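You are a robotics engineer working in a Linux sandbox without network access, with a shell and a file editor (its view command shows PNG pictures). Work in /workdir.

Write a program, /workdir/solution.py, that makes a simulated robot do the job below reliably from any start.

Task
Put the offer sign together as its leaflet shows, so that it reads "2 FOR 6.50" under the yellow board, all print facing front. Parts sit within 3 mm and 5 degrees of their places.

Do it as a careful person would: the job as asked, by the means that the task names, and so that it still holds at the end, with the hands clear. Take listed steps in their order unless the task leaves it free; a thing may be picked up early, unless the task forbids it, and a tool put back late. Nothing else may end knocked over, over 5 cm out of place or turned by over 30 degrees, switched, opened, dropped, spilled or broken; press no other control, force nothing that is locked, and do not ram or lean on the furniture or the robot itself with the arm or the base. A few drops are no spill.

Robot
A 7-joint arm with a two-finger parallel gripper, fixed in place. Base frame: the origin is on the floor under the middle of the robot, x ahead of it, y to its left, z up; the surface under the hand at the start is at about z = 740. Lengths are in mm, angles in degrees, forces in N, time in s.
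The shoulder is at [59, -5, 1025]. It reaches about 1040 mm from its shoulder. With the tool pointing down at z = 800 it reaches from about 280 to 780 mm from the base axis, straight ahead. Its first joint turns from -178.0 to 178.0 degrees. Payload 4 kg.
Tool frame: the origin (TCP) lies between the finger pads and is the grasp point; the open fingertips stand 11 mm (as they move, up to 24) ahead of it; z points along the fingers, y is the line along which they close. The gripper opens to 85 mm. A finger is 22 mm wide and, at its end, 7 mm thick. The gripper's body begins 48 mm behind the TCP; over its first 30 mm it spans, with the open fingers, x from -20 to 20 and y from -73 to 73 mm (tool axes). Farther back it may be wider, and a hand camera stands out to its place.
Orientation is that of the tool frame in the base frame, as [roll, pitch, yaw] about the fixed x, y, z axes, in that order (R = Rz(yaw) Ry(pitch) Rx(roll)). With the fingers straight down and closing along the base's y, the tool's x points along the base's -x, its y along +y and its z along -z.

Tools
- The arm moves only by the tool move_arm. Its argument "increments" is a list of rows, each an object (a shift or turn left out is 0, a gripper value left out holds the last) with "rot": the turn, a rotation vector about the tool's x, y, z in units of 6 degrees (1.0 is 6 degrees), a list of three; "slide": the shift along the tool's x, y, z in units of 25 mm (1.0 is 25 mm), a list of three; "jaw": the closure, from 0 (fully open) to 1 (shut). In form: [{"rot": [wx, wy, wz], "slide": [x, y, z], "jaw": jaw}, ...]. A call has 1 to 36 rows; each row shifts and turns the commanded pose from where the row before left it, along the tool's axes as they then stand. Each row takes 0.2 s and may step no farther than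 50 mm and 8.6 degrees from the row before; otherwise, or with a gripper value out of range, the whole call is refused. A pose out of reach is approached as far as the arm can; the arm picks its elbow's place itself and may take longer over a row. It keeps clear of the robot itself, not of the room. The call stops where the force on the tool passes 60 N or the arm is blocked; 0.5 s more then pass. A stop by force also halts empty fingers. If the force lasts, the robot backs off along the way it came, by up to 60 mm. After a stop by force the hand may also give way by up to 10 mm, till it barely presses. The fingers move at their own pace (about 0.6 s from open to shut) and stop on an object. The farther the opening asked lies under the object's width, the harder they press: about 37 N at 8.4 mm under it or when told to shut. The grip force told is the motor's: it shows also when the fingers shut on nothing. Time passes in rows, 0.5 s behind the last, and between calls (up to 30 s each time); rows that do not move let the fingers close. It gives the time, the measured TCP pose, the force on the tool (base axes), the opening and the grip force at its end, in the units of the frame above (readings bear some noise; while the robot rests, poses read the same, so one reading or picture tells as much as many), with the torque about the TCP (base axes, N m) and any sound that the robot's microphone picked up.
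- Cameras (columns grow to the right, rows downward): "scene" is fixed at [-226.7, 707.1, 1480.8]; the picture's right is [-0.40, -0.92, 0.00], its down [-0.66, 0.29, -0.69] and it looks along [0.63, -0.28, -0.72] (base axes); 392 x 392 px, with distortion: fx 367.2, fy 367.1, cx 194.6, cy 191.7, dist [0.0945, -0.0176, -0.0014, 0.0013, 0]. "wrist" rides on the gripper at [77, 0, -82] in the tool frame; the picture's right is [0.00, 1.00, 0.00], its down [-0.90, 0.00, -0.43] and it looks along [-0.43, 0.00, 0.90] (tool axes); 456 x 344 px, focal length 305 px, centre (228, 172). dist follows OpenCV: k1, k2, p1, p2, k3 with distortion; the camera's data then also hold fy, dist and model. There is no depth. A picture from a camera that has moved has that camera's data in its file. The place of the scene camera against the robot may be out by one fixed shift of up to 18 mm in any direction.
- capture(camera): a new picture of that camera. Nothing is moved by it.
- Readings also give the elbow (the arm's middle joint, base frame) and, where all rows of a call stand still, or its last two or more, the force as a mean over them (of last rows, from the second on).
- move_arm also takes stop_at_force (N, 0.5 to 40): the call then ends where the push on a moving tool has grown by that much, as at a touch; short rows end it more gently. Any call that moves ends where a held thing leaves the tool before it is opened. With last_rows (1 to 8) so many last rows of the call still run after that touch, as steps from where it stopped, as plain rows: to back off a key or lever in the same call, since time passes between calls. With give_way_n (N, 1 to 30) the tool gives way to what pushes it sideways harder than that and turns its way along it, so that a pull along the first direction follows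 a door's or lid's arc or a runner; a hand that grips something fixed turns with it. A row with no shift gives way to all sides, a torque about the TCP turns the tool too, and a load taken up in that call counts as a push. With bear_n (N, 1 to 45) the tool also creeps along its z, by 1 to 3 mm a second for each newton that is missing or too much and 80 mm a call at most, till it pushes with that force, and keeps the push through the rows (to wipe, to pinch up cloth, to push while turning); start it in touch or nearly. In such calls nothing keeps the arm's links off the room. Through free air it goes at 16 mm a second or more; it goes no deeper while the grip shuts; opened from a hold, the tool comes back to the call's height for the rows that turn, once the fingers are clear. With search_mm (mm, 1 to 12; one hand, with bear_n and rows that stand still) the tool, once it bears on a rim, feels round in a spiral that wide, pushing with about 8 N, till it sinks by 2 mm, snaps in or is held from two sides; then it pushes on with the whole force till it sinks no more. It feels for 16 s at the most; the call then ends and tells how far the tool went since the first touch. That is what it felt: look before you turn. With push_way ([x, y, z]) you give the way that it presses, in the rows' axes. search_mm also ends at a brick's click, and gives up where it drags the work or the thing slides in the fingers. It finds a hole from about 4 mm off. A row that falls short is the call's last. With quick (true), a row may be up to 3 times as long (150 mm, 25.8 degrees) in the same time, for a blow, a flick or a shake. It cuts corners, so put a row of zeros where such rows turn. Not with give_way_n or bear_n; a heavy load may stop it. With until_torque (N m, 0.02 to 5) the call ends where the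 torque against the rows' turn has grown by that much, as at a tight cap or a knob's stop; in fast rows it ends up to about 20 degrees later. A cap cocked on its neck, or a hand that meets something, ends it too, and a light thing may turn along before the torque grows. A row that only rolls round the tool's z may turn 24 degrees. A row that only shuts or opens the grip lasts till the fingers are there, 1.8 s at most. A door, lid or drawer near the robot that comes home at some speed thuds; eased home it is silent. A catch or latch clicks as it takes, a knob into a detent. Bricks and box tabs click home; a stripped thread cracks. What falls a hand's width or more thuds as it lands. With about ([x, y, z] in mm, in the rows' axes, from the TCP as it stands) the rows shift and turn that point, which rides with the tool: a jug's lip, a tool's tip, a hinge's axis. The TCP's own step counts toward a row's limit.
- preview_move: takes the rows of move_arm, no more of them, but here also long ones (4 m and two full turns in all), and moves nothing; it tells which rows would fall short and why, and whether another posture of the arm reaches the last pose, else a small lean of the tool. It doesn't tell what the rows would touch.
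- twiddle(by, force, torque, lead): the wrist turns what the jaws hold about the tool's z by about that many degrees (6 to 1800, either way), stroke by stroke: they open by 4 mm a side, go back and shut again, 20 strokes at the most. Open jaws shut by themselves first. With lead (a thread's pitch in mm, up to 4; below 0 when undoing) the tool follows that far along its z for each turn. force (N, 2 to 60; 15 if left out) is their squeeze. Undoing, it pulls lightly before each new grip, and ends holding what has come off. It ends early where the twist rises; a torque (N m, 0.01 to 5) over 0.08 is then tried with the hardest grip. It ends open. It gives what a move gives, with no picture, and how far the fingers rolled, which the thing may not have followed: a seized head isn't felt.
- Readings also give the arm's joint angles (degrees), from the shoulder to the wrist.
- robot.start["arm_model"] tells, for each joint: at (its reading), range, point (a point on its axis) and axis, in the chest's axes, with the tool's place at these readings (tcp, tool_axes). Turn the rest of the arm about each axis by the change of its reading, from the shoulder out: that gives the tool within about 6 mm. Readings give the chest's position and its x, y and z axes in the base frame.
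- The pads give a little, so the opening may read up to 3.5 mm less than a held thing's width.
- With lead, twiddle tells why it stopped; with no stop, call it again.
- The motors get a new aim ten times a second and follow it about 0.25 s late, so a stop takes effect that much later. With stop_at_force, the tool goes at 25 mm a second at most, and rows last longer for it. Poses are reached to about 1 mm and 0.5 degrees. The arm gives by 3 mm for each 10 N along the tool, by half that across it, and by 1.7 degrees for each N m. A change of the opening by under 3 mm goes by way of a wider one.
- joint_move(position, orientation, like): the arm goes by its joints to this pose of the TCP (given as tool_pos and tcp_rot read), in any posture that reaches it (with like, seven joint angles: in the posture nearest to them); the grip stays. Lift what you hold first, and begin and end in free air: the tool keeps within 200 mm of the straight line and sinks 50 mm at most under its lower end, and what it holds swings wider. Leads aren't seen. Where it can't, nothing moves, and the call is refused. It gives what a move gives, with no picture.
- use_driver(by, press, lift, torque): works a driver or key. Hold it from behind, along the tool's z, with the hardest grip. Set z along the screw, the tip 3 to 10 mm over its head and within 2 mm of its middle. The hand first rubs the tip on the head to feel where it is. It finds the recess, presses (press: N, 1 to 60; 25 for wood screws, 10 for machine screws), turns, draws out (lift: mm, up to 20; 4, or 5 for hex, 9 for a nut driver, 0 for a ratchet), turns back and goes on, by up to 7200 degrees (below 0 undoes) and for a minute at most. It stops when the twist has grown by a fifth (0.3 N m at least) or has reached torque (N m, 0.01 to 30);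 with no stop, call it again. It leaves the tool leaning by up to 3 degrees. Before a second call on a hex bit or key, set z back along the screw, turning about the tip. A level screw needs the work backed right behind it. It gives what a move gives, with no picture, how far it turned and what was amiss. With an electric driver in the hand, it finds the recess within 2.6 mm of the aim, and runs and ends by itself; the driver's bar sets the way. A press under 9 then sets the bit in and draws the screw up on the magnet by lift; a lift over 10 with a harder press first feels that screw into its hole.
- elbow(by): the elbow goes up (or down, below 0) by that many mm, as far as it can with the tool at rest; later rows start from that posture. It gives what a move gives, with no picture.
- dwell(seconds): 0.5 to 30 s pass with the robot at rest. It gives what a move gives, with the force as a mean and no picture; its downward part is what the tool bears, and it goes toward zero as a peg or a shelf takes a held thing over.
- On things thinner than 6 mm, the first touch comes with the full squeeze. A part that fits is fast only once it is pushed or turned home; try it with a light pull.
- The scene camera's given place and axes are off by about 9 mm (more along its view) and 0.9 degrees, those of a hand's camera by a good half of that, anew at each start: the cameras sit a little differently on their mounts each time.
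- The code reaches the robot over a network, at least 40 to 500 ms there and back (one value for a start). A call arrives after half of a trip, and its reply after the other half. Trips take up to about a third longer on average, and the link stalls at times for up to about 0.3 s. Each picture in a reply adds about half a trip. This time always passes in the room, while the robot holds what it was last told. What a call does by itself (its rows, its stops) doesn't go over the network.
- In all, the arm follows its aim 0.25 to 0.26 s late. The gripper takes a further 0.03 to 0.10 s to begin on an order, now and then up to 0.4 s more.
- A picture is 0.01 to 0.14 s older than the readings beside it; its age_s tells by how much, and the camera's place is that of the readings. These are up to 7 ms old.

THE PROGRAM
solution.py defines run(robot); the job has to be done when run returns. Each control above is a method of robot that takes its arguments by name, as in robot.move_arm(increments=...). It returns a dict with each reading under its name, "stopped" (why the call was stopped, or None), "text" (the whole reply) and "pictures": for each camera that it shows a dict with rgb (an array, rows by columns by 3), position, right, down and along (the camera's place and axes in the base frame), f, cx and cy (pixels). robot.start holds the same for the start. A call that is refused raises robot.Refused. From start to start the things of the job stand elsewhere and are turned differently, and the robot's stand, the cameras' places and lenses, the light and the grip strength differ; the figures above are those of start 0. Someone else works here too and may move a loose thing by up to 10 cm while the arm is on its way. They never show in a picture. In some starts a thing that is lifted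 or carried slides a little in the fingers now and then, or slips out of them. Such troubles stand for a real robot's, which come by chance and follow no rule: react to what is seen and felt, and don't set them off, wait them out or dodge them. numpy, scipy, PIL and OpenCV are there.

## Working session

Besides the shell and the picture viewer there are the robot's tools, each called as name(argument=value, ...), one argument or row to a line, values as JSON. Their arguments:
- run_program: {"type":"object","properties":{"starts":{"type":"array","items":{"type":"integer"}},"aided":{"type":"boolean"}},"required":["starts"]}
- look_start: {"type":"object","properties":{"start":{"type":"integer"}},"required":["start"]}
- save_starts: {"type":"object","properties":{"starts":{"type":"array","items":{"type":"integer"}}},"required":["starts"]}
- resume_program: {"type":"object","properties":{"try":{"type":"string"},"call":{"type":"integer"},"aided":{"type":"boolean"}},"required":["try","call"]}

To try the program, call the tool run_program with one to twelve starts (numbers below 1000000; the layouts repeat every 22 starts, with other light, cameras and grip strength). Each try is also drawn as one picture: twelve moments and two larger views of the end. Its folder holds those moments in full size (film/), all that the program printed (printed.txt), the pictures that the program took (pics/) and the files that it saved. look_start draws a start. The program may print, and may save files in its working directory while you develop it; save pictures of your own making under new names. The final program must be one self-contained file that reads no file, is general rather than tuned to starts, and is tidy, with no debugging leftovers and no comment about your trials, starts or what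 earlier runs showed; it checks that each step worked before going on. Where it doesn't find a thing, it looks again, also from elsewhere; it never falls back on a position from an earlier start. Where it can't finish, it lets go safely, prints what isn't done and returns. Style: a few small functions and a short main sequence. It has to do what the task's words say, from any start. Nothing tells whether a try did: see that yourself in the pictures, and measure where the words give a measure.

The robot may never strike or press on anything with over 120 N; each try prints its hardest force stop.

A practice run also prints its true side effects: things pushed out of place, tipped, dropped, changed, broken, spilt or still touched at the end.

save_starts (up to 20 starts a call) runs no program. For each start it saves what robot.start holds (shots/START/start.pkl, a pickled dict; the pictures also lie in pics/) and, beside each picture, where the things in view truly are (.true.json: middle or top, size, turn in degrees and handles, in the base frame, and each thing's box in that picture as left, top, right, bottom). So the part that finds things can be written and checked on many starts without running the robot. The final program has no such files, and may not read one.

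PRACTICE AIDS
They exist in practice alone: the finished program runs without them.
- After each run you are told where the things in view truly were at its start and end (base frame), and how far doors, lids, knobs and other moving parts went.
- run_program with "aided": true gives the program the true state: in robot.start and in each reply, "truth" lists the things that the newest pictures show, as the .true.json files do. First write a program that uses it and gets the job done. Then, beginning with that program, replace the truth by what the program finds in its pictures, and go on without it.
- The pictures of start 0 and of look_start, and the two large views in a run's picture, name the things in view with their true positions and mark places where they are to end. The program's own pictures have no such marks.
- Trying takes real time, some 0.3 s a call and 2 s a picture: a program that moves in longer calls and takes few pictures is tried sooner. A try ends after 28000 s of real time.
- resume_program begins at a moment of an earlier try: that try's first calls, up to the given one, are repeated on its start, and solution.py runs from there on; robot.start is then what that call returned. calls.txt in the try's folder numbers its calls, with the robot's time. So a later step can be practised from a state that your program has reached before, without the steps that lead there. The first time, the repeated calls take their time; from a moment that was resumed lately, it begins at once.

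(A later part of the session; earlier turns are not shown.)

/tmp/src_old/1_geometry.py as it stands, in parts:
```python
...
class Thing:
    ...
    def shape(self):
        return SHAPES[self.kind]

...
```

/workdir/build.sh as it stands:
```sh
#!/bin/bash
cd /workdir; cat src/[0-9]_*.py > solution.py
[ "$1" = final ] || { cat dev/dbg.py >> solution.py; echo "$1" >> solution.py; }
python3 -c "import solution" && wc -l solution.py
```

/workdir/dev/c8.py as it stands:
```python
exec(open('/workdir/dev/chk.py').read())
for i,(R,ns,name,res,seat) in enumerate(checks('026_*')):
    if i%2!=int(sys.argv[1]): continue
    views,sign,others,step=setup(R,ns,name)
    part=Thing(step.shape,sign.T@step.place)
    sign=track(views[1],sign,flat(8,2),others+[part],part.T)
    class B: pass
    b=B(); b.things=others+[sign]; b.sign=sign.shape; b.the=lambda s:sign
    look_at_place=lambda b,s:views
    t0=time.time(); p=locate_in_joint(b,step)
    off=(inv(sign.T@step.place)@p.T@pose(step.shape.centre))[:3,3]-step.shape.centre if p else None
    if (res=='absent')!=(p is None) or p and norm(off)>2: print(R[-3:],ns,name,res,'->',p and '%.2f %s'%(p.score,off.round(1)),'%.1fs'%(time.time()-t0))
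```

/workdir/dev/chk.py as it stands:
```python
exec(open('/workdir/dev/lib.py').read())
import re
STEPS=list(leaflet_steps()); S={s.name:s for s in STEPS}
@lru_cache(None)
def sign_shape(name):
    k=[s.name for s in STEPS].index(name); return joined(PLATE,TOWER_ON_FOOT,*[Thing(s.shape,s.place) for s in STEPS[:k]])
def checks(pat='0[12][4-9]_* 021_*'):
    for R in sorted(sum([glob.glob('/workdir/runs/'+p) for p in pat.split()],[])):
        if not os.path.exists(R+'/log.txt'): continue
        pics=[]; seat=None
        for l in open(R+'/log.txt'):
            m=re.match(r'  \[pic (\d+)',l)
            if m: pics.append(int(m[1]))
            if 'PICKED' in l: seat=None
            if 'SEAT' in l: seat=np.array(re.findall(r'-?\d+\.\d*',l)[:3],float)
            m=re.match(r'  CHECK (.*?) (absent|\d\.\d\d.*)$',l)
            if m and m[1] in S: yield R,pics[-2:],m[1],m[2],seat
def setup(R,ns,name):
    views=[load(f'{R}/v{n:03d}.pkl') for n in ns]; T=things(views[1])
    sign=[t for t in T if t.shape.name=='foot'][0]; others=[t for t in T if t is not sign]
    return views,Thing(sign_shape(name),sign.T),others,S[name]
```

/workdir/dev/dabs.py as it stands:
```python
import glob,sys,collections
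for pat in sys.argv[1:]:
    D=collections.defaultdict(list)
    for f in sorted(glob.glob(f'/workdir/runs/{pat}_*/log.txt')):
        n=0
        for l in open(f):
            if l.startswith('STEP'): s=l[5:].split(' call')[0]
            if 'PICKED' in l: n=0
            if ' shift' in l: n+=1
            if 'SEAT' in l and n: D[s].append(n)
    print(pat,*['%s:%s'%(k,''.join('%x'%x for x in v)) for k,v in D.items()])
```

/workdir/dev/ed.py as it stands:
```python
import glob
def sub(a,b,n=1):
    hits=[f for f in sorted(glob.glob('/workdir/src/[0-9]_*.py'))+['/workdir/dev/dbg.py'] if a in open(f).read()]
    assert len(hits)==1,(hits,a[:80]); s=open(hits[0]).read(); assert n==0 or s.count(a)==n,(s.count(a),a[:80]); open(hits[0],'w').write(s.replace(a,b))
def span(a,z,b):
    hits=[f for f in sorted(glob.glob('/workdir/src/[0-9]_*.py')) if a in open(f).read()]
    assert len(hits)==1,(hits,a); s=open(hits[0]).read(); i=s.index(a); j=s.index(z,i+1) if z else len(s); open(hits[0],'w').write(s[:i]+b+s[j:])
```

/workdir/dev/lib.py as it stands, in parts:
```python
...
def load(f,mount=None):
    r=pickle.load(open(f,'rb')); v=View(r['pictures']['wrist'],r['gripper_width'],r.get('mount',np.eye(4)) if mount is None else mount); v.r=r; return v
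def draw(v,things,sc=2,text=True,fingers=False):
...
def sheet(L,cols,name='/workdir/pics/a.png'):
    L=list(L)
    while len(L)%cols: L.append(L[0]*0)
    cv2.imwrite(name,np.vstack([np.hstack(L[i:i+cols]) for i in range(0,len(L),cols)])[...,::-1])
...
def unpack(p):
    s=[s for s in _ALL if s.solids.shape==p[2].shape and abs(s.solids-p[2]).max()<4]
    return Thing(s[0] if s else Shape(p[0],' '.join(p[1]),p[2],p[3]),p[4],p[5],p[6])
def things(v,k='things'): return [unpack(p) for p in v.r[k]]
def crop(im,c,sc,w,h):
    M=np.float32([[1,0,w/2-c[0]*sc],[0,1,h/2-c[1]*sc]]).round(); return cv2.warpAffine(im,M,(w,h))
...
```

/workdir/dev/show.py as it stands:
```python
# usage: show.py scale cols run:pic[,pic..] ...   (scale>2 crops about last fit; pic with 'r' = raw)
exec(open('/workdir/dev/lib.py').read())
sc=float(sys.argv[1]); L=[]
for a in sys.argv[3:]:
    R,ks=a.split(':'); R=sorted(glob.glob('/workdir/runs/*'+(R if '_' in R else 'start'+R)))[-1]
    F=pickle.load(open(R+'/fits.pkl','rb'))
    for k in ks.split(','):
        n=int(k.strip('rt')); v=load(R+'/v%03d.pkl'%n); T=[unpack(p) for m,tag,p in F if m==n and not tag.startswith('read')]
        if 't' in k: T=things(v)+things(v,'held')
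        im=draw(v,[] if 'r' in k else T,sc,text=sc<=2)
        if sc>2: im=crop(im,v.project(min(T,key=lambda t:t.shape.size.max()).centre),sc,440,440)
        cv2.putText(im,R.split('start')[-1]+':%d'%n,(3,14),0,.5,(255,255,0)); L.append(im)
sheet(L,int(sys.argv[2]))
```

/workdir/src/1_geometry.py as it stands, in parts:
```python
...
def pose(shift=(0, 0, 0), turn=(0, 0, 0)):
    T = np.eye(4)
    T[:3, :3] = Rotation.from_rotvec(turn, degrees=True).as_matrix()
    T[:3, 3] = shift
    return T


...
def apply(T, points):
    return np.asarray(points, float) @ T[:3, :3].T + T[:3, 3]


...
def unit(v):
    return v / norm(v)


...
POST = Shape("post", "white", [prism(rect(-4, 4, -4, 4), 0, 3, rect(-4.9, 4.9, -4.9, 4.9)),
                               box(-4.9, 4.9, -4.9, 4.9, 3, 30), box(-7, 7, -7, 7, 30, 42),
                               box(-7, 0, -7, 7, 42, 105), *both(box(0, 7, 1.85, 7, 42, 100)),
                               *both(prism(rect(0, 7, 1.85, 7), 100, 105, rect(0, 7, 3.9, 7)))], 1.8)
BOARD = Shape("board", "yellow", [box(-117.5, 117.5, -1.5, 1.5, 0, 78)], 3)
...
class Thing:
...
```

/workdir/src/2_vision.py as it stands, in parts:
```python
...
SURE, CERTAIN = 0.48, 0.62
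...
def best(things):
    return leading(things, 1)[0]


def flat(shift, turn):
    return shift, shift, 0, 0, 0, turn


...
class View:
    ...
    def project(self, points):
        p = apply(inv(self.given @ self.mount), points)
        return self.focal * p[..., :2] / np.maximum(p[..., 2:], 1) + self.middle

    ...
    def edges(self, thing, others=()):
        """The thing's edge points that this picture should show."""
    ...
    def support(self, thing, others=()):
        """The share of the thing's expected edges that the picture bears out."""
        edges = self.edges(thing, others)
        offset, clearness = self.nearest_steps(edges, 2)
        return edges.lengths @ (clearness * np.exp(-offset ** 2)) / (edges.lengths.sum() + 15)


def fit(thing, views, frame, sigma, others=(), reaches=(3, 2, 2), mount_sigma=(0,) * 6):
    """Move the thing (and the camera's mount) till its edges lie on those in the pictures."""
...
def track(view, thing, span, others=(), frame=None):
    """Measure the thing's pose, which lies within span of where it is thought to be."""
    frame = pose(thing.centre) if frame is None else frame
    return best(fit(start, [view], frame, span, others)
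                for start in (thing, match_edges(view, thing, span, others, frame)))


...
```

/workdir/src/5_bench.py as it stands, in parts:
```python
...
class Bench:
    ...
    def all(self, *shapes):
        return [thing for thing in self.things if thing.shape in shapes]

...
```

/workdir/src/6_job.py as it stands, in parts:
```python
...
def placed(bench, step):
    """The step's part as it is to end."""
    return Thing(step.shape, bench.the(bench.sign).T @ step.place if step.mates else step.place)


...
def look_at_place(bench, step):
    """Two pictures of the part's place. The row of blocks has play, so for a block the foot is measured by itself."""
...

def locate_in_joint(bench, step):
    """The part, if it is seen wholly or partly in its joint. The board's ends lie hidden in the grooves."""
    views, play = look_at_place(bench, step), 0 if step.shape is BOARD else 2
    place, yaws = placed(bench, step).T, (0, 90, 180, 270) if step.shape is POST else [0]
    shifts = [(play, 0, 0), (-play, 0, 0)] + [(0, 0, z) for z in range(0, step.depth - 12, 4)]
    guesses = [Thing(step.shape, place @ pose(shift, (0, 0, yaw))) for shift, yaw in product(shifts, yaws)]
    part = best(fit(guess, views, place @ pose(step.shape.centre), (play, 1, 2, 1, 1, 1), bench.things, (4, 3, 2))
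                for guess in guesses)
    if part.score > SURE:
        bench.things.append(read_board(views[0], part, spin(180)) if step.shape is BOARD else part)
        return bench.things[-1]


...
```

View /workdir/pics/a.png

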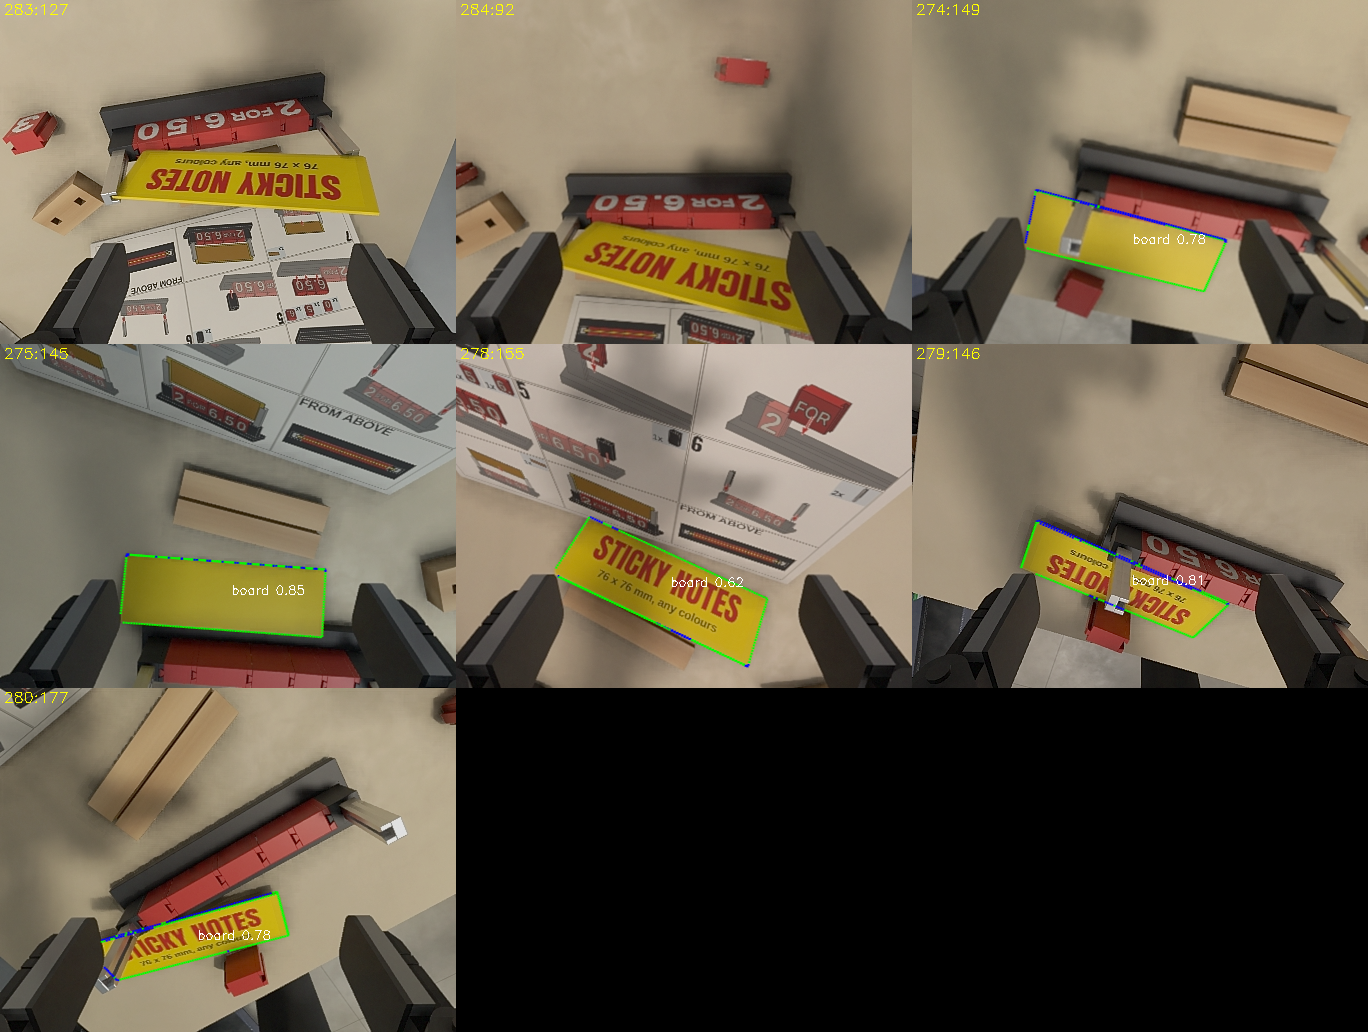

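```bash
cd /workdir && cat > /tmp/e.py <<'E'
exec(open('dev/ed.py').read())
span('def locate_in_joint','    if part.score > SURE:\n        bench.things.append','''def ways_to_sit(step):
    """Poses in the joint: home or short of it, a post also turned, the board also with one end on top of its post."""
    shifts = [(-2, 0, 0), (2, 0, 0)] * (step.shape is not BOARD) + [(0, 0, z) for z in range(0, step.depth - 12, 4)]
    yaws = (0, 90, 180, 270) if step.shape is POST else [0]
    tilts = np.r_[-15:-3, 4:16] if step.shape is BOARD else []
    return ([pose(shift, (0, 0, yaw)) for shift, yaw in product(shifts, yaws)]
            + [pose((-tilt * abs(tilt) / 24, 0, step.depth - 2 * abs(tilt)), (0, tilt, 0)) for tilt in tilts])


def locate_in_joint(bench, step):
    """The part, if it is seen wholly or partly in its joint. A level board's ends lie hidden in the grooves."""
    views, place, parts = look_at_place(bench, step), placed(bench, step).T, []
    for T in ways_to_sit(step):
        sigma = 0 if step.shape is BOARD and not T[0, 3] else 2, 1, 2, 1, 1, 1
        parts.append(fit(Thing(step.shape, place @ T), views, place @ pose(step.shape.centre), sigma, bench.things,
                         (4, 3, 2)))
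    part = best(parts)
''')
E
python3 /tmp/e.py && ./build.sh && sed -i "s/checks('026_\*')/checks('02[5-7]_*')/; s/    if i%2!=int/    if name!='board' or i%2!=int/; s/'%.2f %s'%(p.score,off.round(1))/'%.2f %s %s'%(p.score,off.round(1),turn_of(inv(sign.T)@p.T).round(1))/" dev/c8.py && (python3 dev/c8.py 0 & python3 dev/c8.py 1; wait) | cut -c1-150
for s in 278 281 282; do awk '/STEP left post/{f=1} /STEP board/{f=0} f' runs/027_start$s/log.txt | grep -E 'shift|False|SEAT|CHECK|track post' | cut -c1-130 > /tmp/p$s; grep -c shift /tmp/p$s; done; tail -n +8 /tmp/p278 | head -40
```

```text
1517 solution.py
258 [209, 210] board absent -> 0.59 [-2.7  0.2 30.1] [-0.4 16.7  0.7] 0.7s
283 [127, 128] board 0.59 [ 0.2 -0.3  8. ] [-0.5  1.6  0.7] -> 0.59 [ 0.2 -0.3  8. ] [-0.5  1.6  0.7] 0.8s
283 [135, 136] board 0.61 [ 0.2 -0.4  8.2] [-0.   1.6  0.9] -> 0.61 [-0.2  0.9 33.8] [-0.4 13.6  0.3] 0.8s
283 [150, 151] board 0.58 [-1.   0.3 31.6] [ 0.  -1.8 -1.1] -> 0.64 [ 2.9 -0.1 40.2] [ 0.2  9.7 -0.5] 0.7s
283 [158, 159] board 0.59 [-1.5  0.  28.1] [-0.5 -3.  -1.1] -> 0.63 [ 2.1 -0.7 46.2] [-0.2  7.  -0.7] 0.7s
283 [166, 167] board 0.85 [ 0.   1.2 -4.4] [0.6 2.8 0.5] -> 0.85 [ 0.   1.2 -4.4] [0.6 2.8 0.5] 0.9s
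284 [92, 93] board 0.57 [-0.   0.9  7.3] [ 0.2 -0.1 -0.4] -> 0.60 [-1.3  0.6 36.5] [ 0.3 12.1 -0.3] 0.8s
284 [100, 101] board 0.57 [ 0.1 -0.7  8.8] [-0.   0.4 -0.1] -> 0.61 [ 0.1 -0.9 35.3] [ 0.  12.5  0. ] 0.7s
284 [108, 109] board 0.60 [ 0.1 -0.6  9.3] [-0.1  0.5 -0.1] -> 0.62 [-1.2 -0.7 35.3] [-0.1 12.5 -0. ] 0.8s
284 [123, 124] board 0.60 [ 0.  -0.7 10.9] [-0.7  0.2  0.1] -> 0.64 [ 1.2 -0.2 35.8] [-0.8 11.8  0. ] 0.8s
284 [131, 132] board 0.57 [ 0.1 -1.4 11.8] [-0.8  0.6  0.3] -> 0.61 [ 0.8 -0.9 36.5] [-0.9 11.8  0.2] 0.8s
284 [139, 140] board 0.61 [ 0.1 -0.5  9.6] [-0.4  1.1  0.2] -> 0.64 [ 1.1 -0.2 36.3] [-0.6 11.6  0.1] 0.8s
284 [147, 148] board 0.57 [ 0.  -1.1 11.6] [-0.7  0.2  0.2] -> 0.60 [ 1.1 -0.6 38.2] [-0.8 10.8  0.1] 0.7s
258 [207, 208] board absent -> 0.60 [-2.5  0.2 29.9] [-0.4 16.8  0.6] 0.7s
280 [90, 91] board 0.62 [-0.7  0.3 47.7] [-0.1 -0.9 -0.2] -> 0.62 [-0.7  0.3 47.7] [-0.1 -0.9 -0.2] 0.7s
283 [131, 132] board 0.60 [ 0.2 -0.1  8. ] [-0.2  1.5  0.7] -> 0.60 [ 0.2 -0.1  8. ] [-0.2  1.5  0.7] 1.0s
283 [139, 140] board 0.60 [ 0.2 -0.   7.2] [0.5 1.7 0.8] -> 0.61 [ 0.6  1.1 33.5] [ 0.2 13.5  0.3] 0.9s
283 [154, 155] board 0.54 [-0.7 -1.  33.2] [-1.  -1.3 -0.7] -> 0.61 [ 1.6 -0.4 43.6] [ 0.2  8.7 -0.6] 0.8s
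283 [162, 163] board 0.56 [-1.  -0.4 29.4] [-0.4 -2.  -1.2] -> 0.65 [ 1.  -1.  43.7] [-0.1  8.4 -0.7] 0.8s
284 [96, 97] board 0.60 [0.1 0.3 7.9] [ 0.   0.4 -0.1] -> 0.63 [-0.9  0.2 36.5] [ 0.1 12.1 -0.1] 0.8s
284 [104, 105] board 0.59 [ 0.1 -0.2  8.9] [0.  0.8 0.1] -> 0.62 [ 1.2 -0.4 50.4] [0.1 5.7 0.1] 0.8s
284 [112, 113] board 0.54 [-0.3 -0.  31.2] [ 0.1 -0.5 -0.3] -> 0.58 [ 1.3 -0.1 51. ] [ 0.2  5.4 -0.3] 0.8s
284 [127, 128] board 0.56 [ 0.8 -1.2 33.5] [-0.8  1.4  0.5] -> 0.60 [ 1.  -1.2 37.2] [-0.8 11.7  0.3] 0.8s
284 [135, 136] board 0.56 [ 0.1 -1.8 12.3] [-0.8  0.7  0.5] -> 0.58 [-0.7 -1.2 35.6] [-1.  12.5  0.3] 0.8s
284 [143, 144] board 0.60 [ 0.1 -0.7 10.9] [-0.6  0.4  0.2] -> 0.63 [ 1.3 -0.3 36.3] [-0.7 11.6  0.1] 0.7s
11
3
2
    track post 0.56 [-0.1  0.1  0. ] [ 0.5 -0.5 -0.3]
    track post 0.74 [-0.2  0.5  0. ] [0.  0.  0.6]
    track post 0.66 [-2.1  0.8  4.1] [-0.1 -0.9  0. ]
    shift [0.19 0.1  0.  ] slack 0.0
  move False {'step': 1.2, 'stop_at_force': 4} err [  0.6  -0.1 -15.9] [-0.  -0.2  0. ] F [-0.6, -0.7, 0.0] Tq [-0.01, 0.01, -0.05
    track post 0.73 [ 0.7 -0.4 -3.6] [-0.2  1.8 -0. ]
    shift [-0.22  0.11  0.  ] slack 0.0
  move False {'step': 1.2, 'stop_at_force': 4} err [ -0.4   0.3 -12.4] [-0.1  0.1  0.1] F [-0.7, 0.4, 0.5] Tq [-0.04, 0.03, 0.03] 
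    track post 0.70 [-0.1  0.2 -0.1] [-0.   0.1 -0.1]
    shift [0.35 0.12 0.  ] slack 0.0
  move False {'step': 1.2, 'stop_at_force': 4} err [ -0.4   0.2 -12.2] [0.1 0.1 0.1] F [0.8, 0.4, 0.3] Tq [-0.01, -0.02, -0.03] w 
    track post 0.71 [ 0.2 -0.2  0.4] [-0.  -0.2 -0.1]
    shift [0.34 0.1  0.  ] slack 0.0
  move False {'step': 1.2, 'stop_at_force': 4} err [ -0.2   0.5 -12.6] [ 0.   0.2 -0.2] F [0.4, 0.5, 1.0] Tq [0.01, -0.04, -0.01] 
    track post 0.71 [-0.1 -0.1  0.3] [-0.   0.1 -0.1]
    shift [0.24 0.1  0.  ] slack 0.0
  move False {'step': 1.2, 'stop_at_force': 4} err [ -0.8  -0.6 -12.9] [ 0.  -0.2  0.1] F [-0.2, -0.1, 0.1] Tq [0.01, 0.03, 0.01] 
    track post 0.72 [ 0.   0.3 -0.2] [ 0.   0.  -0.1]
    shift [-0.23 -0.01  0.  ] slack 0.0
  move False {'step': 1.2, 'stop_at_force': 4} err [ -0.3   0.4 -12.4] [ 0.  -0.1  0.2] F [-0.1, -0.4, -0.4] Tq [-0.05, -0.04, 0.0
    track post 0.72 [-0.4 -0.1 -0.1] [-0.   0.1 -0.1]
    shift [-0.42  0.08  0.  ] slack 0.0
  move False {'step': 1.2, 'stop_at_force': 4} err [ 0.3 -0.6 -9.4] [ 0.4 -0.   0.1] F [2.5, 1.8, 0.3] Tq [0.21, -0.22, -0.01] w 1
    track post 0.71 [-0.  -0.1  0.2] [-0.1 -0.  -0. ]
    shift [-0.41  0.1   0.  ] slack 0.0
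  move False {'step': 1.2, 'stop_at_force': 4} err [  0.1   0.1 -12.9] [-0.1 -0.1  0.1] F [-0.5, -0.9, 1.1] Tq [-0.03, 0.0, -0.01]
    track post 0.72 [-0.1  0.   0.1] [ 0.   0.  -0.1]
    shift [-0.12  0.08  0.  ] slack 0.0
  move False {'step': 1.2, 'stop_at_force': 4} err [  0.    0.2 -12.5] [ 0.   0.2 -0.2] F [0.0, 0.3, 1.5] Tq [-0.04, 0.04, 0.0] w 
    track post 0.73 [ 0.5 -0.2 -0.3] [ 0.  -0.1 -0.1]
    shift [-0.32  0.06  0.  ] slack 0.0
  move False {'step': 1.2, 'stop_at_force': 8} err [ 0.4  0.2 -6.7] [-0.  0. -0.] F [-0.5, -0.4, 0.7] Tq [-0.02, 0.01, -0.02] w 14
  SEAT [-0.8  0.2  0.7] [0. 0. 0.]
  CHECK left post 0.74 [-0.6 -0.2  1.3] [-0.1  0.2  0.1]
    track post 0.22 [-0.4 -0.1  0. ] [-0.7  0.6 -0.1]
    track post 0.28 [-0.1  0.4  0. ] [0.6 0.8 0.6]
    track post 0.27 [-1.1  0.8  0. ] [ 2.5  2.6 -0.3]
    track post 0.24 [ 0.1 -0.4  0. ] [-0.6 -0.8 -0.7]
    track post 0.79 [0.3 0.2 0. ] [-0.2 -0.4 -0.4]
    track post 0.65 [ 0.2 -0.3  0. ] [-0.4  0.2 -0.2]
```

```bash
cd /workdir && sed -i 's/np.r_\[-15:-3, 4:16\]/np.r_[-21:-3, 4:22]/' src/6_job.py && (python3 dev/c8.py 0 & python3 dev/c8.py 1; wait) | sed 's/board.*->//' | sort | awk 'NR%2' ; python3 dev/dabs.py 021 024 025 026 | sed 's/2:.*left/left/'; for s in 280; do awk '/STEP right post/{f=1} /STEP board/{f=0} f' runs/027_start$s/log.txt | grep -E 'shift|False|SEAT|CHECK|track post|PICKED|pic' | cut -c1-100 | awk '/PICKED/{f=1} f' > /tmp/p$s; grep -c shift /tmp/p$s; done; head -14 /tmp/p280; tail -12 /tmp/p280; awk '/STEP left post/{f=1} f&&/pic/{print $2}' runs/027_start278/log.txt | head -4
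```

```text
258 [207, 208]  0.84 [-4.3 -0.3 25.3] [ 0.1 19.6  0.1] 0.9s
280 [90, 91]  0.90 [-1.3  0.4 24.4] [-0.1 19.5 -0.1] 0.9s
283 [131, 132]  0.87 [-6.   0.6 24.9] [-0.3 19.9 -0.1] 1.0s
283 [139, 140]  0.89 [-4.9  0.8 24.7] [ 0.5 19.8 -0.1] 1.0s
283 [154, 155]  0.84 [-2.3 -0.4 23.9] [-1.1 19.6  0.1] 1.0s
283 [162, 163]  0.85 [ 0.6  0.  23.7] [-0.1 19.2 -0.1] 1.0s
284 [100, 101]  0.84 [-3.  -0.8 24.3] [ 0.2 19.6  0. ] 1.0s
284 [108, 109]  0.82 [-3.5 -0.6 24.8] [ 0.1 19.5 -0. ] 0.9s
284 [123, 124]  0.84 [-2.8 -0.3 24.8] [-0.5 19.6 -0.2] 1.0s
284 [131, 132]  0.77 [-4.4 -1.  25.2] [-0.6 19.7 -0. ] 1.0s
284 [139, 140]  0.86 [-3.3 -0.3 25.1] [-0.4 19.7 -0. ] 1.0s
284 [147, 148]  0.77 [-2.8 -0.7 25. ] [-0.4 19.5 -0.1] 0.9s
284 [96, 97]  0.87 [-2.8  0.8 24.7] [ 0.9 19.6 -0.2] 1.0s
021 left post:11111 right post:11111 board:11111
024 left post:1111112121 right post:1121111111 board:1111111116111114
025 left post:121111111 right post:12111141111 board:111111111
026 left post:1111111111 right post:11311112 board:11121
2
  PICKED post grasp [ 2.8 -0.  98.8] [  -0. -171.   -0.] skew [ 0. -0.  0.] [ 0. -0. -0.] w 13.9 43.
  [pic 83 call 299 t=809] q [-72.  41.   5.  70.   6.  65. -65.]
    track post 0.69 [ 0.6 -0.2 -1.9] [ 0.   0.9 -0.1]
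    shift [ 0.47 -0.24  0.  ] slack -0.0
  move False {'step': 1.2, 'stop_at_force': 4} err [  2.3  -0.4 -10. ] [-0.  0. -0.] F [0.7, 0.5, 1.
  [pic 84 call 305 t=821] q [-73.  42.   5.  69.   4.  66. -63.]
    track post 0.69 [-0.3  0.   0.1] [ 0.   0.1 -0.1]
    shift [-0.46 -0.36  0.  ] slack -0.0
  SEAT [-0.7 -0.6 -1.8] [ 0.   0.1 -0.1]
  [pic 85 call 315 t=845] q [ -68.   40.   27.   72.  -14.   75. -135.]
  [pic 86 call 317 t=849] q [-72.  40.   7.  64.   2.  73. -61.]
  CHECK right post 0.84 [-1.1 -0.5  0.4] [-0.1 -0.2  0.1]
  PICKED post grasp [ 2.8 -0.  98.8] [  -0. -171.   -0.] skew [ 0. -0.  0.] [ 0. -0. -0.] w 13.9 43.
  [pic 83 call 299 t=809] q [-72.  41.   5.  70.   6.  65. -65.]
    track post 0.69 [ 0.6 -0.2 -1.9] [ 0.   0.9 -0.1]
    shift [ 0.47 -0.24  0.  ] slack -0.0
  move False {'step': 1.2, 'stop_at_force': 4} err [  2.3  -0.4 -10. ] [-0.  0. -0.] F [0.7, 0.5, 1.
  [pic 84 call 305 t=821] q [-73.  42.   5.  69.   4.  66. -63.]
    track post 0.69 [-0.3  0.   0.1] [ 0.   0.1 -0.1]
    shift [-0.46 -0.36  0.  ] slack -0.0
  SEAT [-0.7 -0.6 -1.8] [ 0.   0.1 -0.1]
  [pic 85 call 315 t=845] q [ -68.   40.   27.   72.  -14.   75. -135.]
  [pic 86 call 317 t=849] q [-72.  40.   7.  64.   2.  73. -61.]
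  CHECK right post 0.84 [-1.1 -0.5  0.4] [-0.1 -0.2  0.1]
62
63
64
65
```

```bash
cd /workdir && for s in 274 275 276 277 279 281 283 284 285; do echo -n "$s:$(awk '/STEP right post/{f=1} /STEP board/{f=0} f' runs/027_start$s/log.txt | grep -c shift) "; done; echo; for s in 279 281; do awk '/STEP right post/{f=1} /STEP board/{f=0} f' runs/027_start$s/log.txt | grep -E 'SEAT|CHECK|track post|PICKED|pic' | cut -c1-70 | awk '/PICKED/{f=1} f'|head -12; done;  python3 dev/show.py 4 3 278:64,65,70
```

```text
274:1 275:1 276:1 277:1 279:1 281:2 283:11 284:1 285:1 
  PICKED post grasp [-0. -0. 99.] [  0. 180.   0.] skew [-0. -0. -0.] 
  [pic 69 call 286 t=738] q [76. 51. -8. 50.  6. 80. 51.]
    track post 0.76 [ 0.8 -0.4 -2.5] [0.1 1.1 0. ]
  SEAT [-1.5 -0.6 -2.6] [ 0.2  0.1 -0.3]
  [pic 70 call 296 t=760] q [ 69.  47. -29.  60.  18.  80. 130.]
  [pic 71 call 299 t=766] q [75. 45. -2. 54. -5. 77. 58.]
  CHECK right post 0.78 [-0.6 -0.1  0.7] [0.3 0.1 0.1]
  PICKED post grasp [-0. -0. 99.] [  0. 180.   0.] skew [ 0. -0.  0.] 
  [pic 80 call 352 t=975] q [ 72.  41.  46.  81. -29.  70. -65.]
    track post 0.68 [-0.7  0.4  0.5] [-0.2  0.6  0. ]
  [pic 81 call 359 t=990] q [ 52.  36.  10.  80.  -7.  65. -83.]
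    track post 0.69 [-0.3  0.   0. ] [-0.1 -0.1 -0. ]
  SEAT [-0.5  0.9  0.7] [ 0.4 -0.   0.2]
  [pic 82 call 369 t=1013] q [  62.   31.   28.   89.  -13.   67. -138
  [pic 83 call 371 t=1017] q [ 59.  33.  13.  76.   0.  71. -90.]
  CHECK right post 0.66 [0.3 0.4 1.2] [-0.4 -0.2  0.1]
```

View /workdir/pics/a.png

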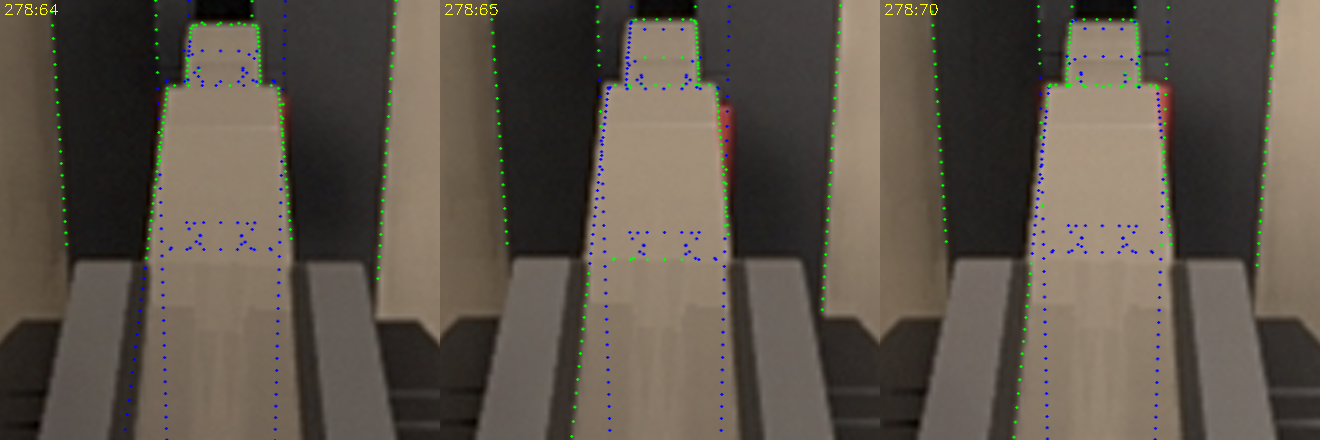

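```bash
cd /workdir && for a in "278 left" "283 right"; do set -- $a; awk "/STEP $2 post/{f=1} /DONE $2/{f=0} f" runs/027_start$1/log.txt | awk '/PICKED/{f=1} f' | grep -E 'SEAT|CHECK|track|pic|shift|1\.2,' | sed -E 's/ +/ /g; s/ call .*//; s/\{.*\}//; s/ F \[.*//; s/track //' | tr '\n' ' ' | sed 's/\[pic/\n/g' | cut -c1-200; done; cat > /tmp/v.py <<'E'
exec(open('/workdir/dev/lib.py').read())
L=[]
for R,n in [(278,66),(278,70),(283,int(sys.argv[1]))]:
    R='/workdir/runs/027_start%d'%R; F=pickle.load(open(R+'/fits.pkl','rb')); v=load(R+'/v%03d.pkl'%n); T=[unpack(p) for m,tag,p in F if m==n]
    c=v.project(T[0].T[:3,3])
    L+=[crop(draw(v,t,6,text=False),c,6,440,440) for t in ([],T[1:])]
sheet(L[::2]+L[1::2],3)
E
python3 /tmp/v.py 83
```

```text
 
 64  post 0.66 [-2.1 0.8 4.1] [-0.1 -0.9 0. ]  foot 0.58 [-3.4 -0.1 -0. ] [ 0. 0. -0.]  shift [0.19 0.1 0. ] slack 0.0  move False  err [ 0.6 -0.1 -15.9] [-0. -0.2 0. ]  
 65  post 0.73 [ 0.7 -0.4 -3.6] [-0.2 1.8 -0. ]  foot 0.59 [-0.1 -0.3 -0. ] [0. 0. 0.]  shift [-0.22 0.11 0. ] slack 0.0  move False  err [ -0.4 0.3 -12.4] [-0.1 0.1 0.1]  
 66  post 0.70 [-0.1 0.2 -0.1] [-0. 0.1 -0.1]  foot 0.60 [-0.1 0.1 -0. ] [0. 0. 0.]  shift [0.35 0.12 0. ] slack 0.0  move True  err [-0.5 -0.4 0.6] [-0. 0.1 0.1]  move False  err [ -0.4 0.2 -12.2] [0
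 67  post 0.71 [ 0.2 -0.2 0.4] [-0. -0.2 -0.1]  foot 0.60 [-0.2 -0.1 -0. ] [0. 0. 0.]  shift [0.34 0.1 0. ] slack 0.0  move False  err [ -0.2 0.5 -12.6] [ 0. 0.2 -0.2]  
 68  post 0.71 [-0.1 -0.1 0.3] [-0. 0.1 -0.1]  foot 0.62 [-0.1 0.1 -0. ] [ 0. 0. -0.1]  shift [0.24 0.1 0. ] slack 0.0  move False  err [ -0.8 -0.6 -12.9] [ 0. -0.2 0.1]  
 69  post 0.72 [ 0. 0.3 -0.2] [ 0. 0. -0.1]  foot 0.60 [ 3.6 0.2 -0. ] [ 0. 0. -0.]  shift [-0.23 -0.01 0. ] slack 0.0  move False  err [ -0.3 0.4 -12.4] [ 0. -0.1 0.2]  
 70  post 0.72 [-0.4 -0.1 -0.1] [-0. 0.1 -0.1]  foot 0.62 [ 0.3 -0. 0. ] [0. 0. 0.1]  shift [-0.42 0.08 0. ] slack 0.0  move True  err [-0.5 0.7 0.1] [ 0.1 -0. -0.1]  move False  err [ 0.3 -0.6 -9.4] 
 71  post 0.71 [-0. -0.1 0.2] [-0.1 -0. -0. ]  foot 0.62 [-0.2 0. -0. ] [ 0. 0. -0.]  shift [-0.41 0.1 0. ] slack 0.0  move False  err [ 0.1 0.1 -12.9] [-0.1 -0.1 0.1]  
 72  post 0.72 [-0.1 0. 0.1] [ 0. 0. -0.1]  foot 0.62 [-0.4 -0.2 -0. ] [ 0. 0. -0.]  shift [-0.12 0.08 0. ] slack 0.0  move False  err [ 0. 0.2 -12.5] [ 0. 0.2 -0.2]  
 73  post 0.73 [ 0.5 -0.2 -0.3] [ 0. -0.1 -0.1]  foot 0.61 [ 0.5 0.1 -0. ] [0. 0. 0.]  shift [-0.32 0.06 0. ] slack 0.0  move True  err [-0.7 -0.4 0.9] [ 0.2 -0.4 -0. ]  move False  err [ 0.4 0.2 -6.7
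 74  
 75  foot 0.77 [ 0.2 0. -0. ] [0. 0. 0.]  CHECK left post 0.74 [-0.6 -0.2 1.3] [-0.1 0.2 0.1] 
 
 80  post 0.69 [-4.1 -0.2 5.3] [-0. 3. 0.]  foot 0.78 [-0.9 0.2 -0. ] [ 0. 0. -0.2]  shift [-0.56 0.06 0. ] slack 0.0  
 81  post 0.66 [ 0.5 0.1 -0.7] [0. 0.4 0. ]  foot 0.75 [ 0.2 -0. 0. ] [0. 0. 0.]  shift [-0.15 0.11 0. ] slack 0.0  move False  err [ -1.8 -0. -16.3] [-0. -0.2 0. ]  
 82  post 0.67 [0.1 0.2 0.3] [ 0. -0.2 0. ]  foot 0.74 [ 0. -0.2 -0. ] [0. 0. 0.]  shift [-0.1 0.09 0. ] slack 0.0  move False  err [ -0.5 0.9 -16.6] [-0.1 0.3 0. ]  
 83  post 0.66 [-0.3 0.2 -1.6] [-0.1 1.2 0. ]  foot 0.76 [ 0.1 0.1 -0. ] [0. 0. 0.]  shift [-0.3 0.04 0. ] slack 0.0  move False  err [ -0.7 -0.4 -14.8] [-0.1 0. -0. ]  
 84  post 0.67 [ 0.4 -0.3 0.3] [-0. -0.5 0. ]  foot 0.77 [-0.2 0.1 -0. ] [ 0. 0. -0.]  shift [-0.19 0.14 0. ] slack 0.0  move False  err [ -1.6 0.9 -15.2] [ 0.1 0.3 -0.1]  
 85  post 0.69 [-0.5 -0.2 1.5] [-0. -0.7 0. ]  foot 0.74 [ 0.2 -0. -0. ] [0. 0. 0.]  shift [-0.22 0.16 0. ] slack 0.0  
 86  post 0.65 [ 0.1 0.1 -0.3] [ 0. -0. 0.]  foot 0.77 [-0.1 0.1 -0. ] [ 0. 0. -0.1]  shift [-0.09 0.15 0. ] slack 0.0  move False  err [ -0.2 -0.3 -16.7] [ 0. -0.3 0. ]  
 87  post 0.68 [0.1 0.3 0.2] [0. 0.1 0. ]  foot 0.76 [-0.4 -0.2 -0. ] [0. 0. 0.]  shift [-0.35 0.1 0. ] slack 0.0  move False  err [ 0.6 0.1 -16.7] [ 0.1 -0.2 0. ]  
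 88  post 0.70 [-0. -0. -0.3] [-0. -0. 0.]  foot 0.73 [0.6 0. 0. ] [0. 0. 0.1]  shift [-0.06 -0.29 0. ] slack 0.0  move False  err [ -1.5 -0.1 -16.5] [ 0.2 -0.2 -0.2]  
 89  post 0.69 [ 0.4 -0.4 0.2] [-0. -0.2 0. ]  foot 0.71 [-0.6 0.1 0. ] [0. 0. 0.1]  shift [-0.21 -0.3 0. ] slack 0.0  move True  err [-1.2 0.6 -0.6] [0.4 0. 0.3]  move True  err [-0.6 0.3 -0.3] [-0.1
 90  
 91  foot 0.82 [-0. -0.1 0. ] [ 0. 0. -0.1]  CHECK right post 0.81 [ 0.8 -0.2 0.6] [ -0.5 0.1 179.8]  
 92  post 0.77 [-0.4 -0.3 -0. ] [ 0. -0. -0.5]  
 93  post 0.78 [ 1.9 0.1 -2. ] [0. 0.6 0.1]  foot 0.77 [-0.1 0.1 -0. ] [ 0. 0. -0.1]  shift [0.61 0.14 0. ] slack 0.0  move True  err [ 0.2 -0.6 0.5] [ 0.3 0.4 -0.4]  move True  err [ 0.5 -0.2 -4.4] [
 94  
 95  foot 0.79 [-0.3 0. -0. ] [0. 0. 0.1]  CHECK right post 0.81 [-1.2 0.1 0.2] [-0.1 -0.2 0.2] 
```

View /workdir/pics/a.png

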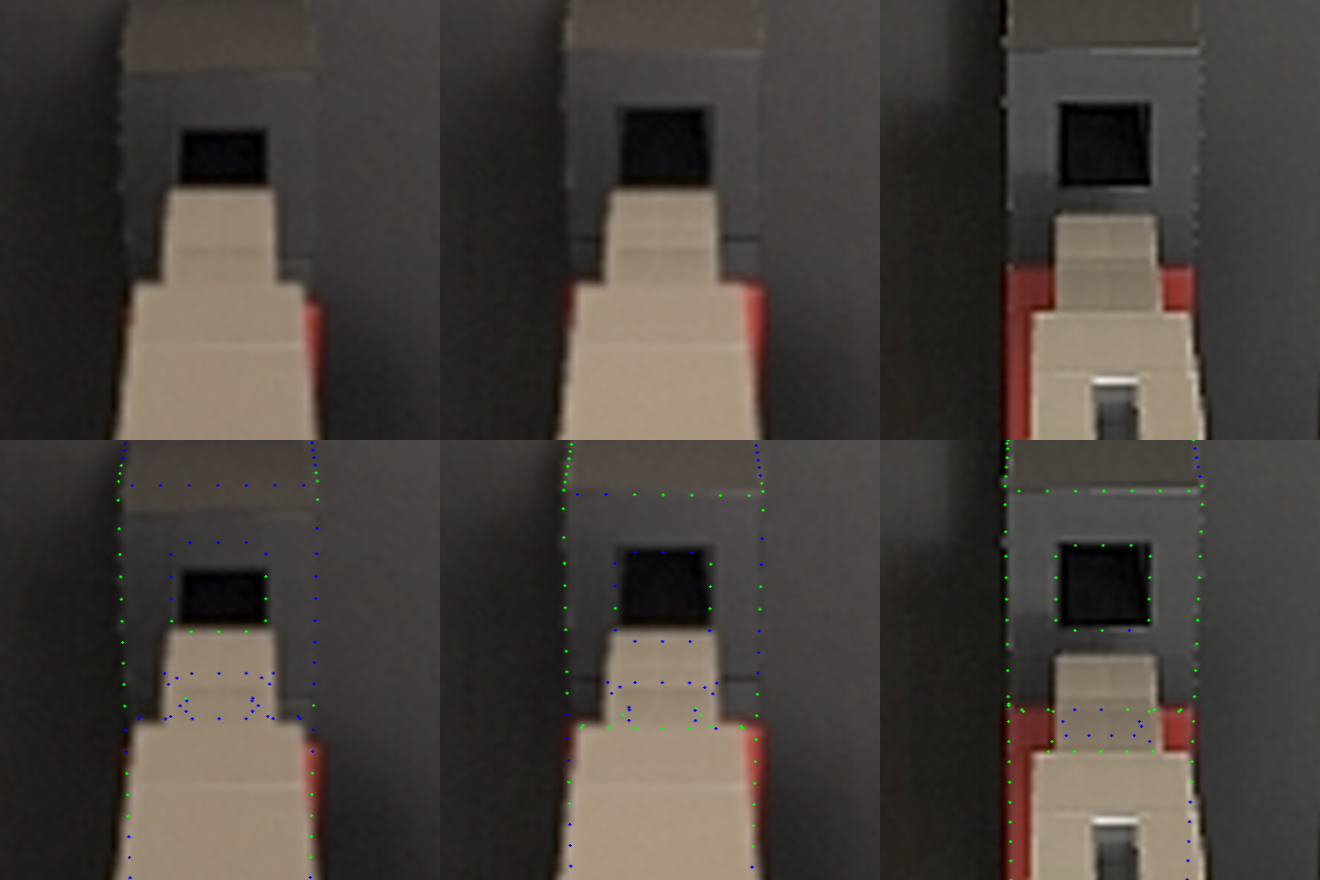

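```bash
cd /workdir && cat > /tmp/s.py <<'E'
import glob,re,numpy as np
n=0; M=[]
for f in sorted(glob.glob('/workdir/runs/02[1-7]*/log.txt')):
    L=open(f).read().split('\n')
    for i,l in enumerate(L):
        if l.startswith('STEP'): st=l[5:].split(' call')[0]
        if '[pic' in l: pic=l.split()[1]
        if l.startswith('    track foot'):
            v=np.array(re.findall(r'-?\d+\.\d*',l),float); n+=1
            if abs(v[1:3]).max()>2: print(f[14:26],pic,st,'sight' if 'shift' in L[i+1] else 'check',l.strip())
        if all(x.startswith('    track post') for x in L[i:i+4]) and (not L[i-1].startswith('    track post') or not L[i+4].startswith('    track post')):
            s=sorted([float(x.split()[2]) for x in L[i:i+4]])
            if s[-1]>.48: M.append((round(s[-1]-s[-2],2),f[23:26],pic))
print(n); print(len(M),sorted(M)[:14], np.median([m[0] for m in M]))
E
python3 /tmp/s.py; grep -A10 'pic 78 ' runs/027_start283/log.txt | cut -c1-80
```

```text
021_start226 80 end piece check track foot 0.71 [-2.3 -0.1  0. ] [0. 0. 0.]
021_start228 30 2 check track foot 0.11 [-0.1 -3.5  0. ] [ 0.   0.  -1.8]
021_start229 81 0 sight track foot 0.75 [-2.5  0.1  0. ] [ 0.   0.  -0.1]
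024_start234 69 6. check track foot 0.71 [-2.  -2.3  0. ] [0. 0. 0.]
024_start236 59 left post sight track foot 0.79 [ 2.1 -0.1 -0. ] [ 0.   0.  -0.2]
024_start237 106 left post sight track foot 0.73 [2.1 0.5 0. ] [ 0.  0. -0.]
025_start243 80 right post sight track foot 0.68 [-2.1 -0.2 -0. ] [ 0.   0.  -0.1]
025_start249 77 right post check track foot 0.63 [-2.2  0.6 -0. ] [ 0.   0.  -0.1]
025_start253 73 right post sight track foot 0.55 [ 2.4  0.3 -0. ] [ 0.   0.  -0.2]
025_start253 75 right post check track foot 0.65 [-2.6 -0.4 -0. ] [0. 0. 0.]
027_start278 50 0 sight track foot 0.77 [-2.1  0.7 -0. ] [ 0.   0.  -0.1]
027_start278 64 left post sight track foot 0.58 [-3.4 -0.1 -0. ] [ 0.  0. -0.]
027_start278 69 left post sight track foot 0.60 [ 3.6  0.2 -0. ] [ 0.  0. -0.]
027_start279 129 board check track foot 0.73 [-0.2  2.9 -0. ] [0. 0. 3.]
027_start280 84 right post sight track foot 0.69 [-2.3 -0.   0. ] [0. 0. 0.]
1225
170 [(0.0, '254', '100'), (0.0, '261', '88'), (0.01, '239', '64'), (0.01, '239', '64'), (0.01, '283', '73'), (0.02, '239', '69'), (0.02, '261', '88'), (0.02, '283', '78'), (0.03, '226', '90'), (0.03, '238', '142'), (0.03, '240', '64'), (0.03, '254', '79'), (0.03, '281', '73'), (0.03, '284', '79')] 0.12
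  [pic 78 call 332 t=816] q [ 21.  49. -37.  57.  29.  80. 132.]
    track rack 0.85 [-2. -1.  0.] [0.  0.  0.5]
    track post 0.26 [-0.1 -0.5  0. ] [-0.8 -0.1 -1. ]
    track post 0.28 [0.7 0.3 0. ] [-0.1 -2.1  1.9]
    track post 0.28 [0.2 0.5 0. ] [ 0.8  0.4 -0.8]
    track post 0.26 [ 0.4 -0.2  0. ] [ 0.1 -0.9 -2.1]
    track post 0.72 [0.  0.2 0. ] [0.  0.  0.3]
    track post 0.72 [ 0.2 -0.   0. ] [-0.   0.   0.8]
    track post 0.74 [-0.  -0.2  0. ] [0.  0.  0.9]
    track post 0.59 [-0.1  0.1  0. ] [ 0.1 -0.2  0.9]
  PLAN post [604.8 356.2 746. ] [ 0.   0.  81.5] w14 c1.0 -> insert joint 180
```

```bash
cd /workdir && cat > dev/c9.py <<'E'
exec(open('/workdir/dev/chk.py').read())
def ev(views,t,o,b): return sum((v.support(t,o)-b)*v.edges(t,o).lengths.sum() for v in views)
out=[]
if sys.argv[1]=='0':
  for f in sorted(glob.glob('/workdir/runs/02[1-7]*/fits.pkl')):
    R=os.path.dirname(f); F=[x for x in pickle.load(open(f,'rb')) if x[1]=='track']
    for i,(n,tag,p) in enumerate(F):
        if p[0]=='rack':
            v=load(f'{R}/v{n:03d}.pkl'); rack=unpack(p)
            for k in (1,5):
                P=[unpack(x[2]) for x in F[i+k:i+k+4]]
                if len(P)==4 and best(P).score>.48:
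                    true=np.argmin([q.T[:3,0]@unit(q.centre*(1,1,0)) for q in P])
                    out.append((R[-3:],n,true,[[q.score for q in P]]+[[ev([v],q,[rack],b) for q in P] for b in (.25,.35,.45)]))
else:
  for R,ns,name,res,seat in checks('02[5-7]_*'):
    if 'post' not in name or res=='absent': continue
    views,sign,others,step=setup(R,ns,name); part=Thing(step.shape,sign.T@step.place)
    sign=track(views[1],sign,flat(8,2),others+[part],part.T); o=others+[sign]; place=sign.T@step.place
    P=[best(fit(Thing(POST,place@pose((x,0,0),(0,0,yaw))),views,place@pose(POST.centre),(2,1,2,1,1,1),o,(4,3,2)) for x in (0,2,-2)) for yaw in (0,90,180,270)]
    out.append((R[-3:],ns[0],int(np.argmax([q.score for q in P])),[[q.score for q in P]]+[[ev(views,q,o,b) for q in P] for b in (.25,.35,.45)]))
for k in range(4):
    M=sorted((round(float((s[k][t]-max(np.delete(s[k],t)))/s[k][t]),2),r,n,int(t)) for r,n,t,s in out)
    print(sys.argv[1],k,len(M),M[:6],np.median([m[0] for m in M]))
E
(python3 dev/c9.py 0 & python3 dev/c9.py 1; wait)
```

```text
0 0 140 [(-0.42, '283', 73, 3), (-0.39, '261', 113, 1), (-0.32, '240', 64, 1), (-0.27, '239', 64, 1), (-0.27, '261', 88, 1), (-0.26, '283', 73, 3)] 0.17
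0 1 140 [(-0.79, '261', 113, 1), (-0.73, '283', 73, 3), (-0.6, '240', 64, 1), (-0.51, '239', 64, 1), (-0.49, '261', 88, 1), (-0.45, '239', 64, 1)] 0.39
0 2 140 [(-1.36, '261', 113, 1), (-1.03, '283', 73, 3), (-0.92, '240', 64, 1), (-0.79, '239', 64, 1), (-0.79, '261', 88, 1), (-0.74, '239', 64, 1)] 0.44
0 3 140 [(-4.87, '261', 113, 1), (-2.09, '261', 88, 1), (-2.04, '239', 64, 1), (-2.02, '240', 64, 1), (-1.78, '283', 73, 3), (-1.75, '239', 64, 1)] 0.51
1 0 63 [(0.06, '257', 123, 0), (0.07, '279', 65, 0), (0.08, '250', 64, 0), (0.09, '256', 123, 0), (0.1, '244', 70, 0), (0.1, '259', 175, 0)] 0.15
1 1 63 [(-0.08, '273', 99, 0), (0.0, '257', 123, 0), (0.04, '256', 123, 0), (0.06, '255', 147, 1), (0.14, '254', 114, 0), (0.14, '279', 65, 0)] 0.24
1 2 63 [(-0.03, '273', 99, 0), (0.02, '257', 123, 0), (0.07, '256', 123, 0), (0.14, '255', 147, 1), (0.16, '279', 65, 0), (0.19, '250', 64, 0)] 0.29
1 3 63 [(0.03, '257', 123, 0), (0.05, '273', 99, 0), (0.13, '256', 123, 0), (0.2, '279', 65, 0), (0.24, '250', 64, 0), (0.25, '252', 102, 0)] 0.39
```

```bash
cd /workdir && sed -i 's/true=np.argmin(\[q.T\[:3,0\]@unit(q.centre\*(1,1,0)) for q in P\])/true=2*np.argmin([q.T[:3,0]@unit(q.centre*(1,1,0)) for q in P[::2]])/' dev/c9.py && python3 dev/c9.py 0; cat > /tmp/v.py <<'E'
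exec(open('/workdir/dev/lib.py').read())
L=[]
for R,n in [(283,78),(261,88),(254,100)]:
    R=sorted(glob.glob('/workdir/runs/02*_start%d'%R))[-1]; F=pickle.load(open(R+'/fits.pkl','rb')); v=load(R+'/v%03d.pkl'%n); T=[unpack(p) for m,tag,p in F if m==n and p[0]=='post']
    c=v.project(apply(best(T).T,(0,0,70)))
    L+=[crop(draw(v,t,4,text=False),c,4,440,440) for t in ([],[best(T)])]
sheet(L[::2]+L[1::2],3)
E
python3 /tmp/v.py
```

```text
0 0 140 [(-0.03, '283', 78, 0), (-0.02, '261', 88, 2), (-0.0, '254', 100, 2), (0.01, '239', 64, 2), (0.01, '261', 88, 2), (0.01, '283', 73, 0)] 0.17
0 1 140 [(-0.12, '281', 73, 2), (0.05, '254', 111, 2), (0.06, '254', 100, 2), (0.12, '249', 65, 2), (0.12, '254', 79, 2), (0.13, '232', 60, 2)] 0.39
0 2 140 [(-0.1, '281', 73, 2), (0.06, '254', 100, 2), (0.07, '254', 111, 2), (0.13, '254', 79, 2), (0.15, '249', 65, 2), (0.16, '249', 70, 2)] 0.44
0 3 140 [(-0.06, '281', 73, 2), (0.06, '254', 100, 2), (0.12, '254', 111, 2), (0.15, '283', 78, 0), (0.16, '254', 79, 2), (0.17, '261', 88, 2)] 0.515
```

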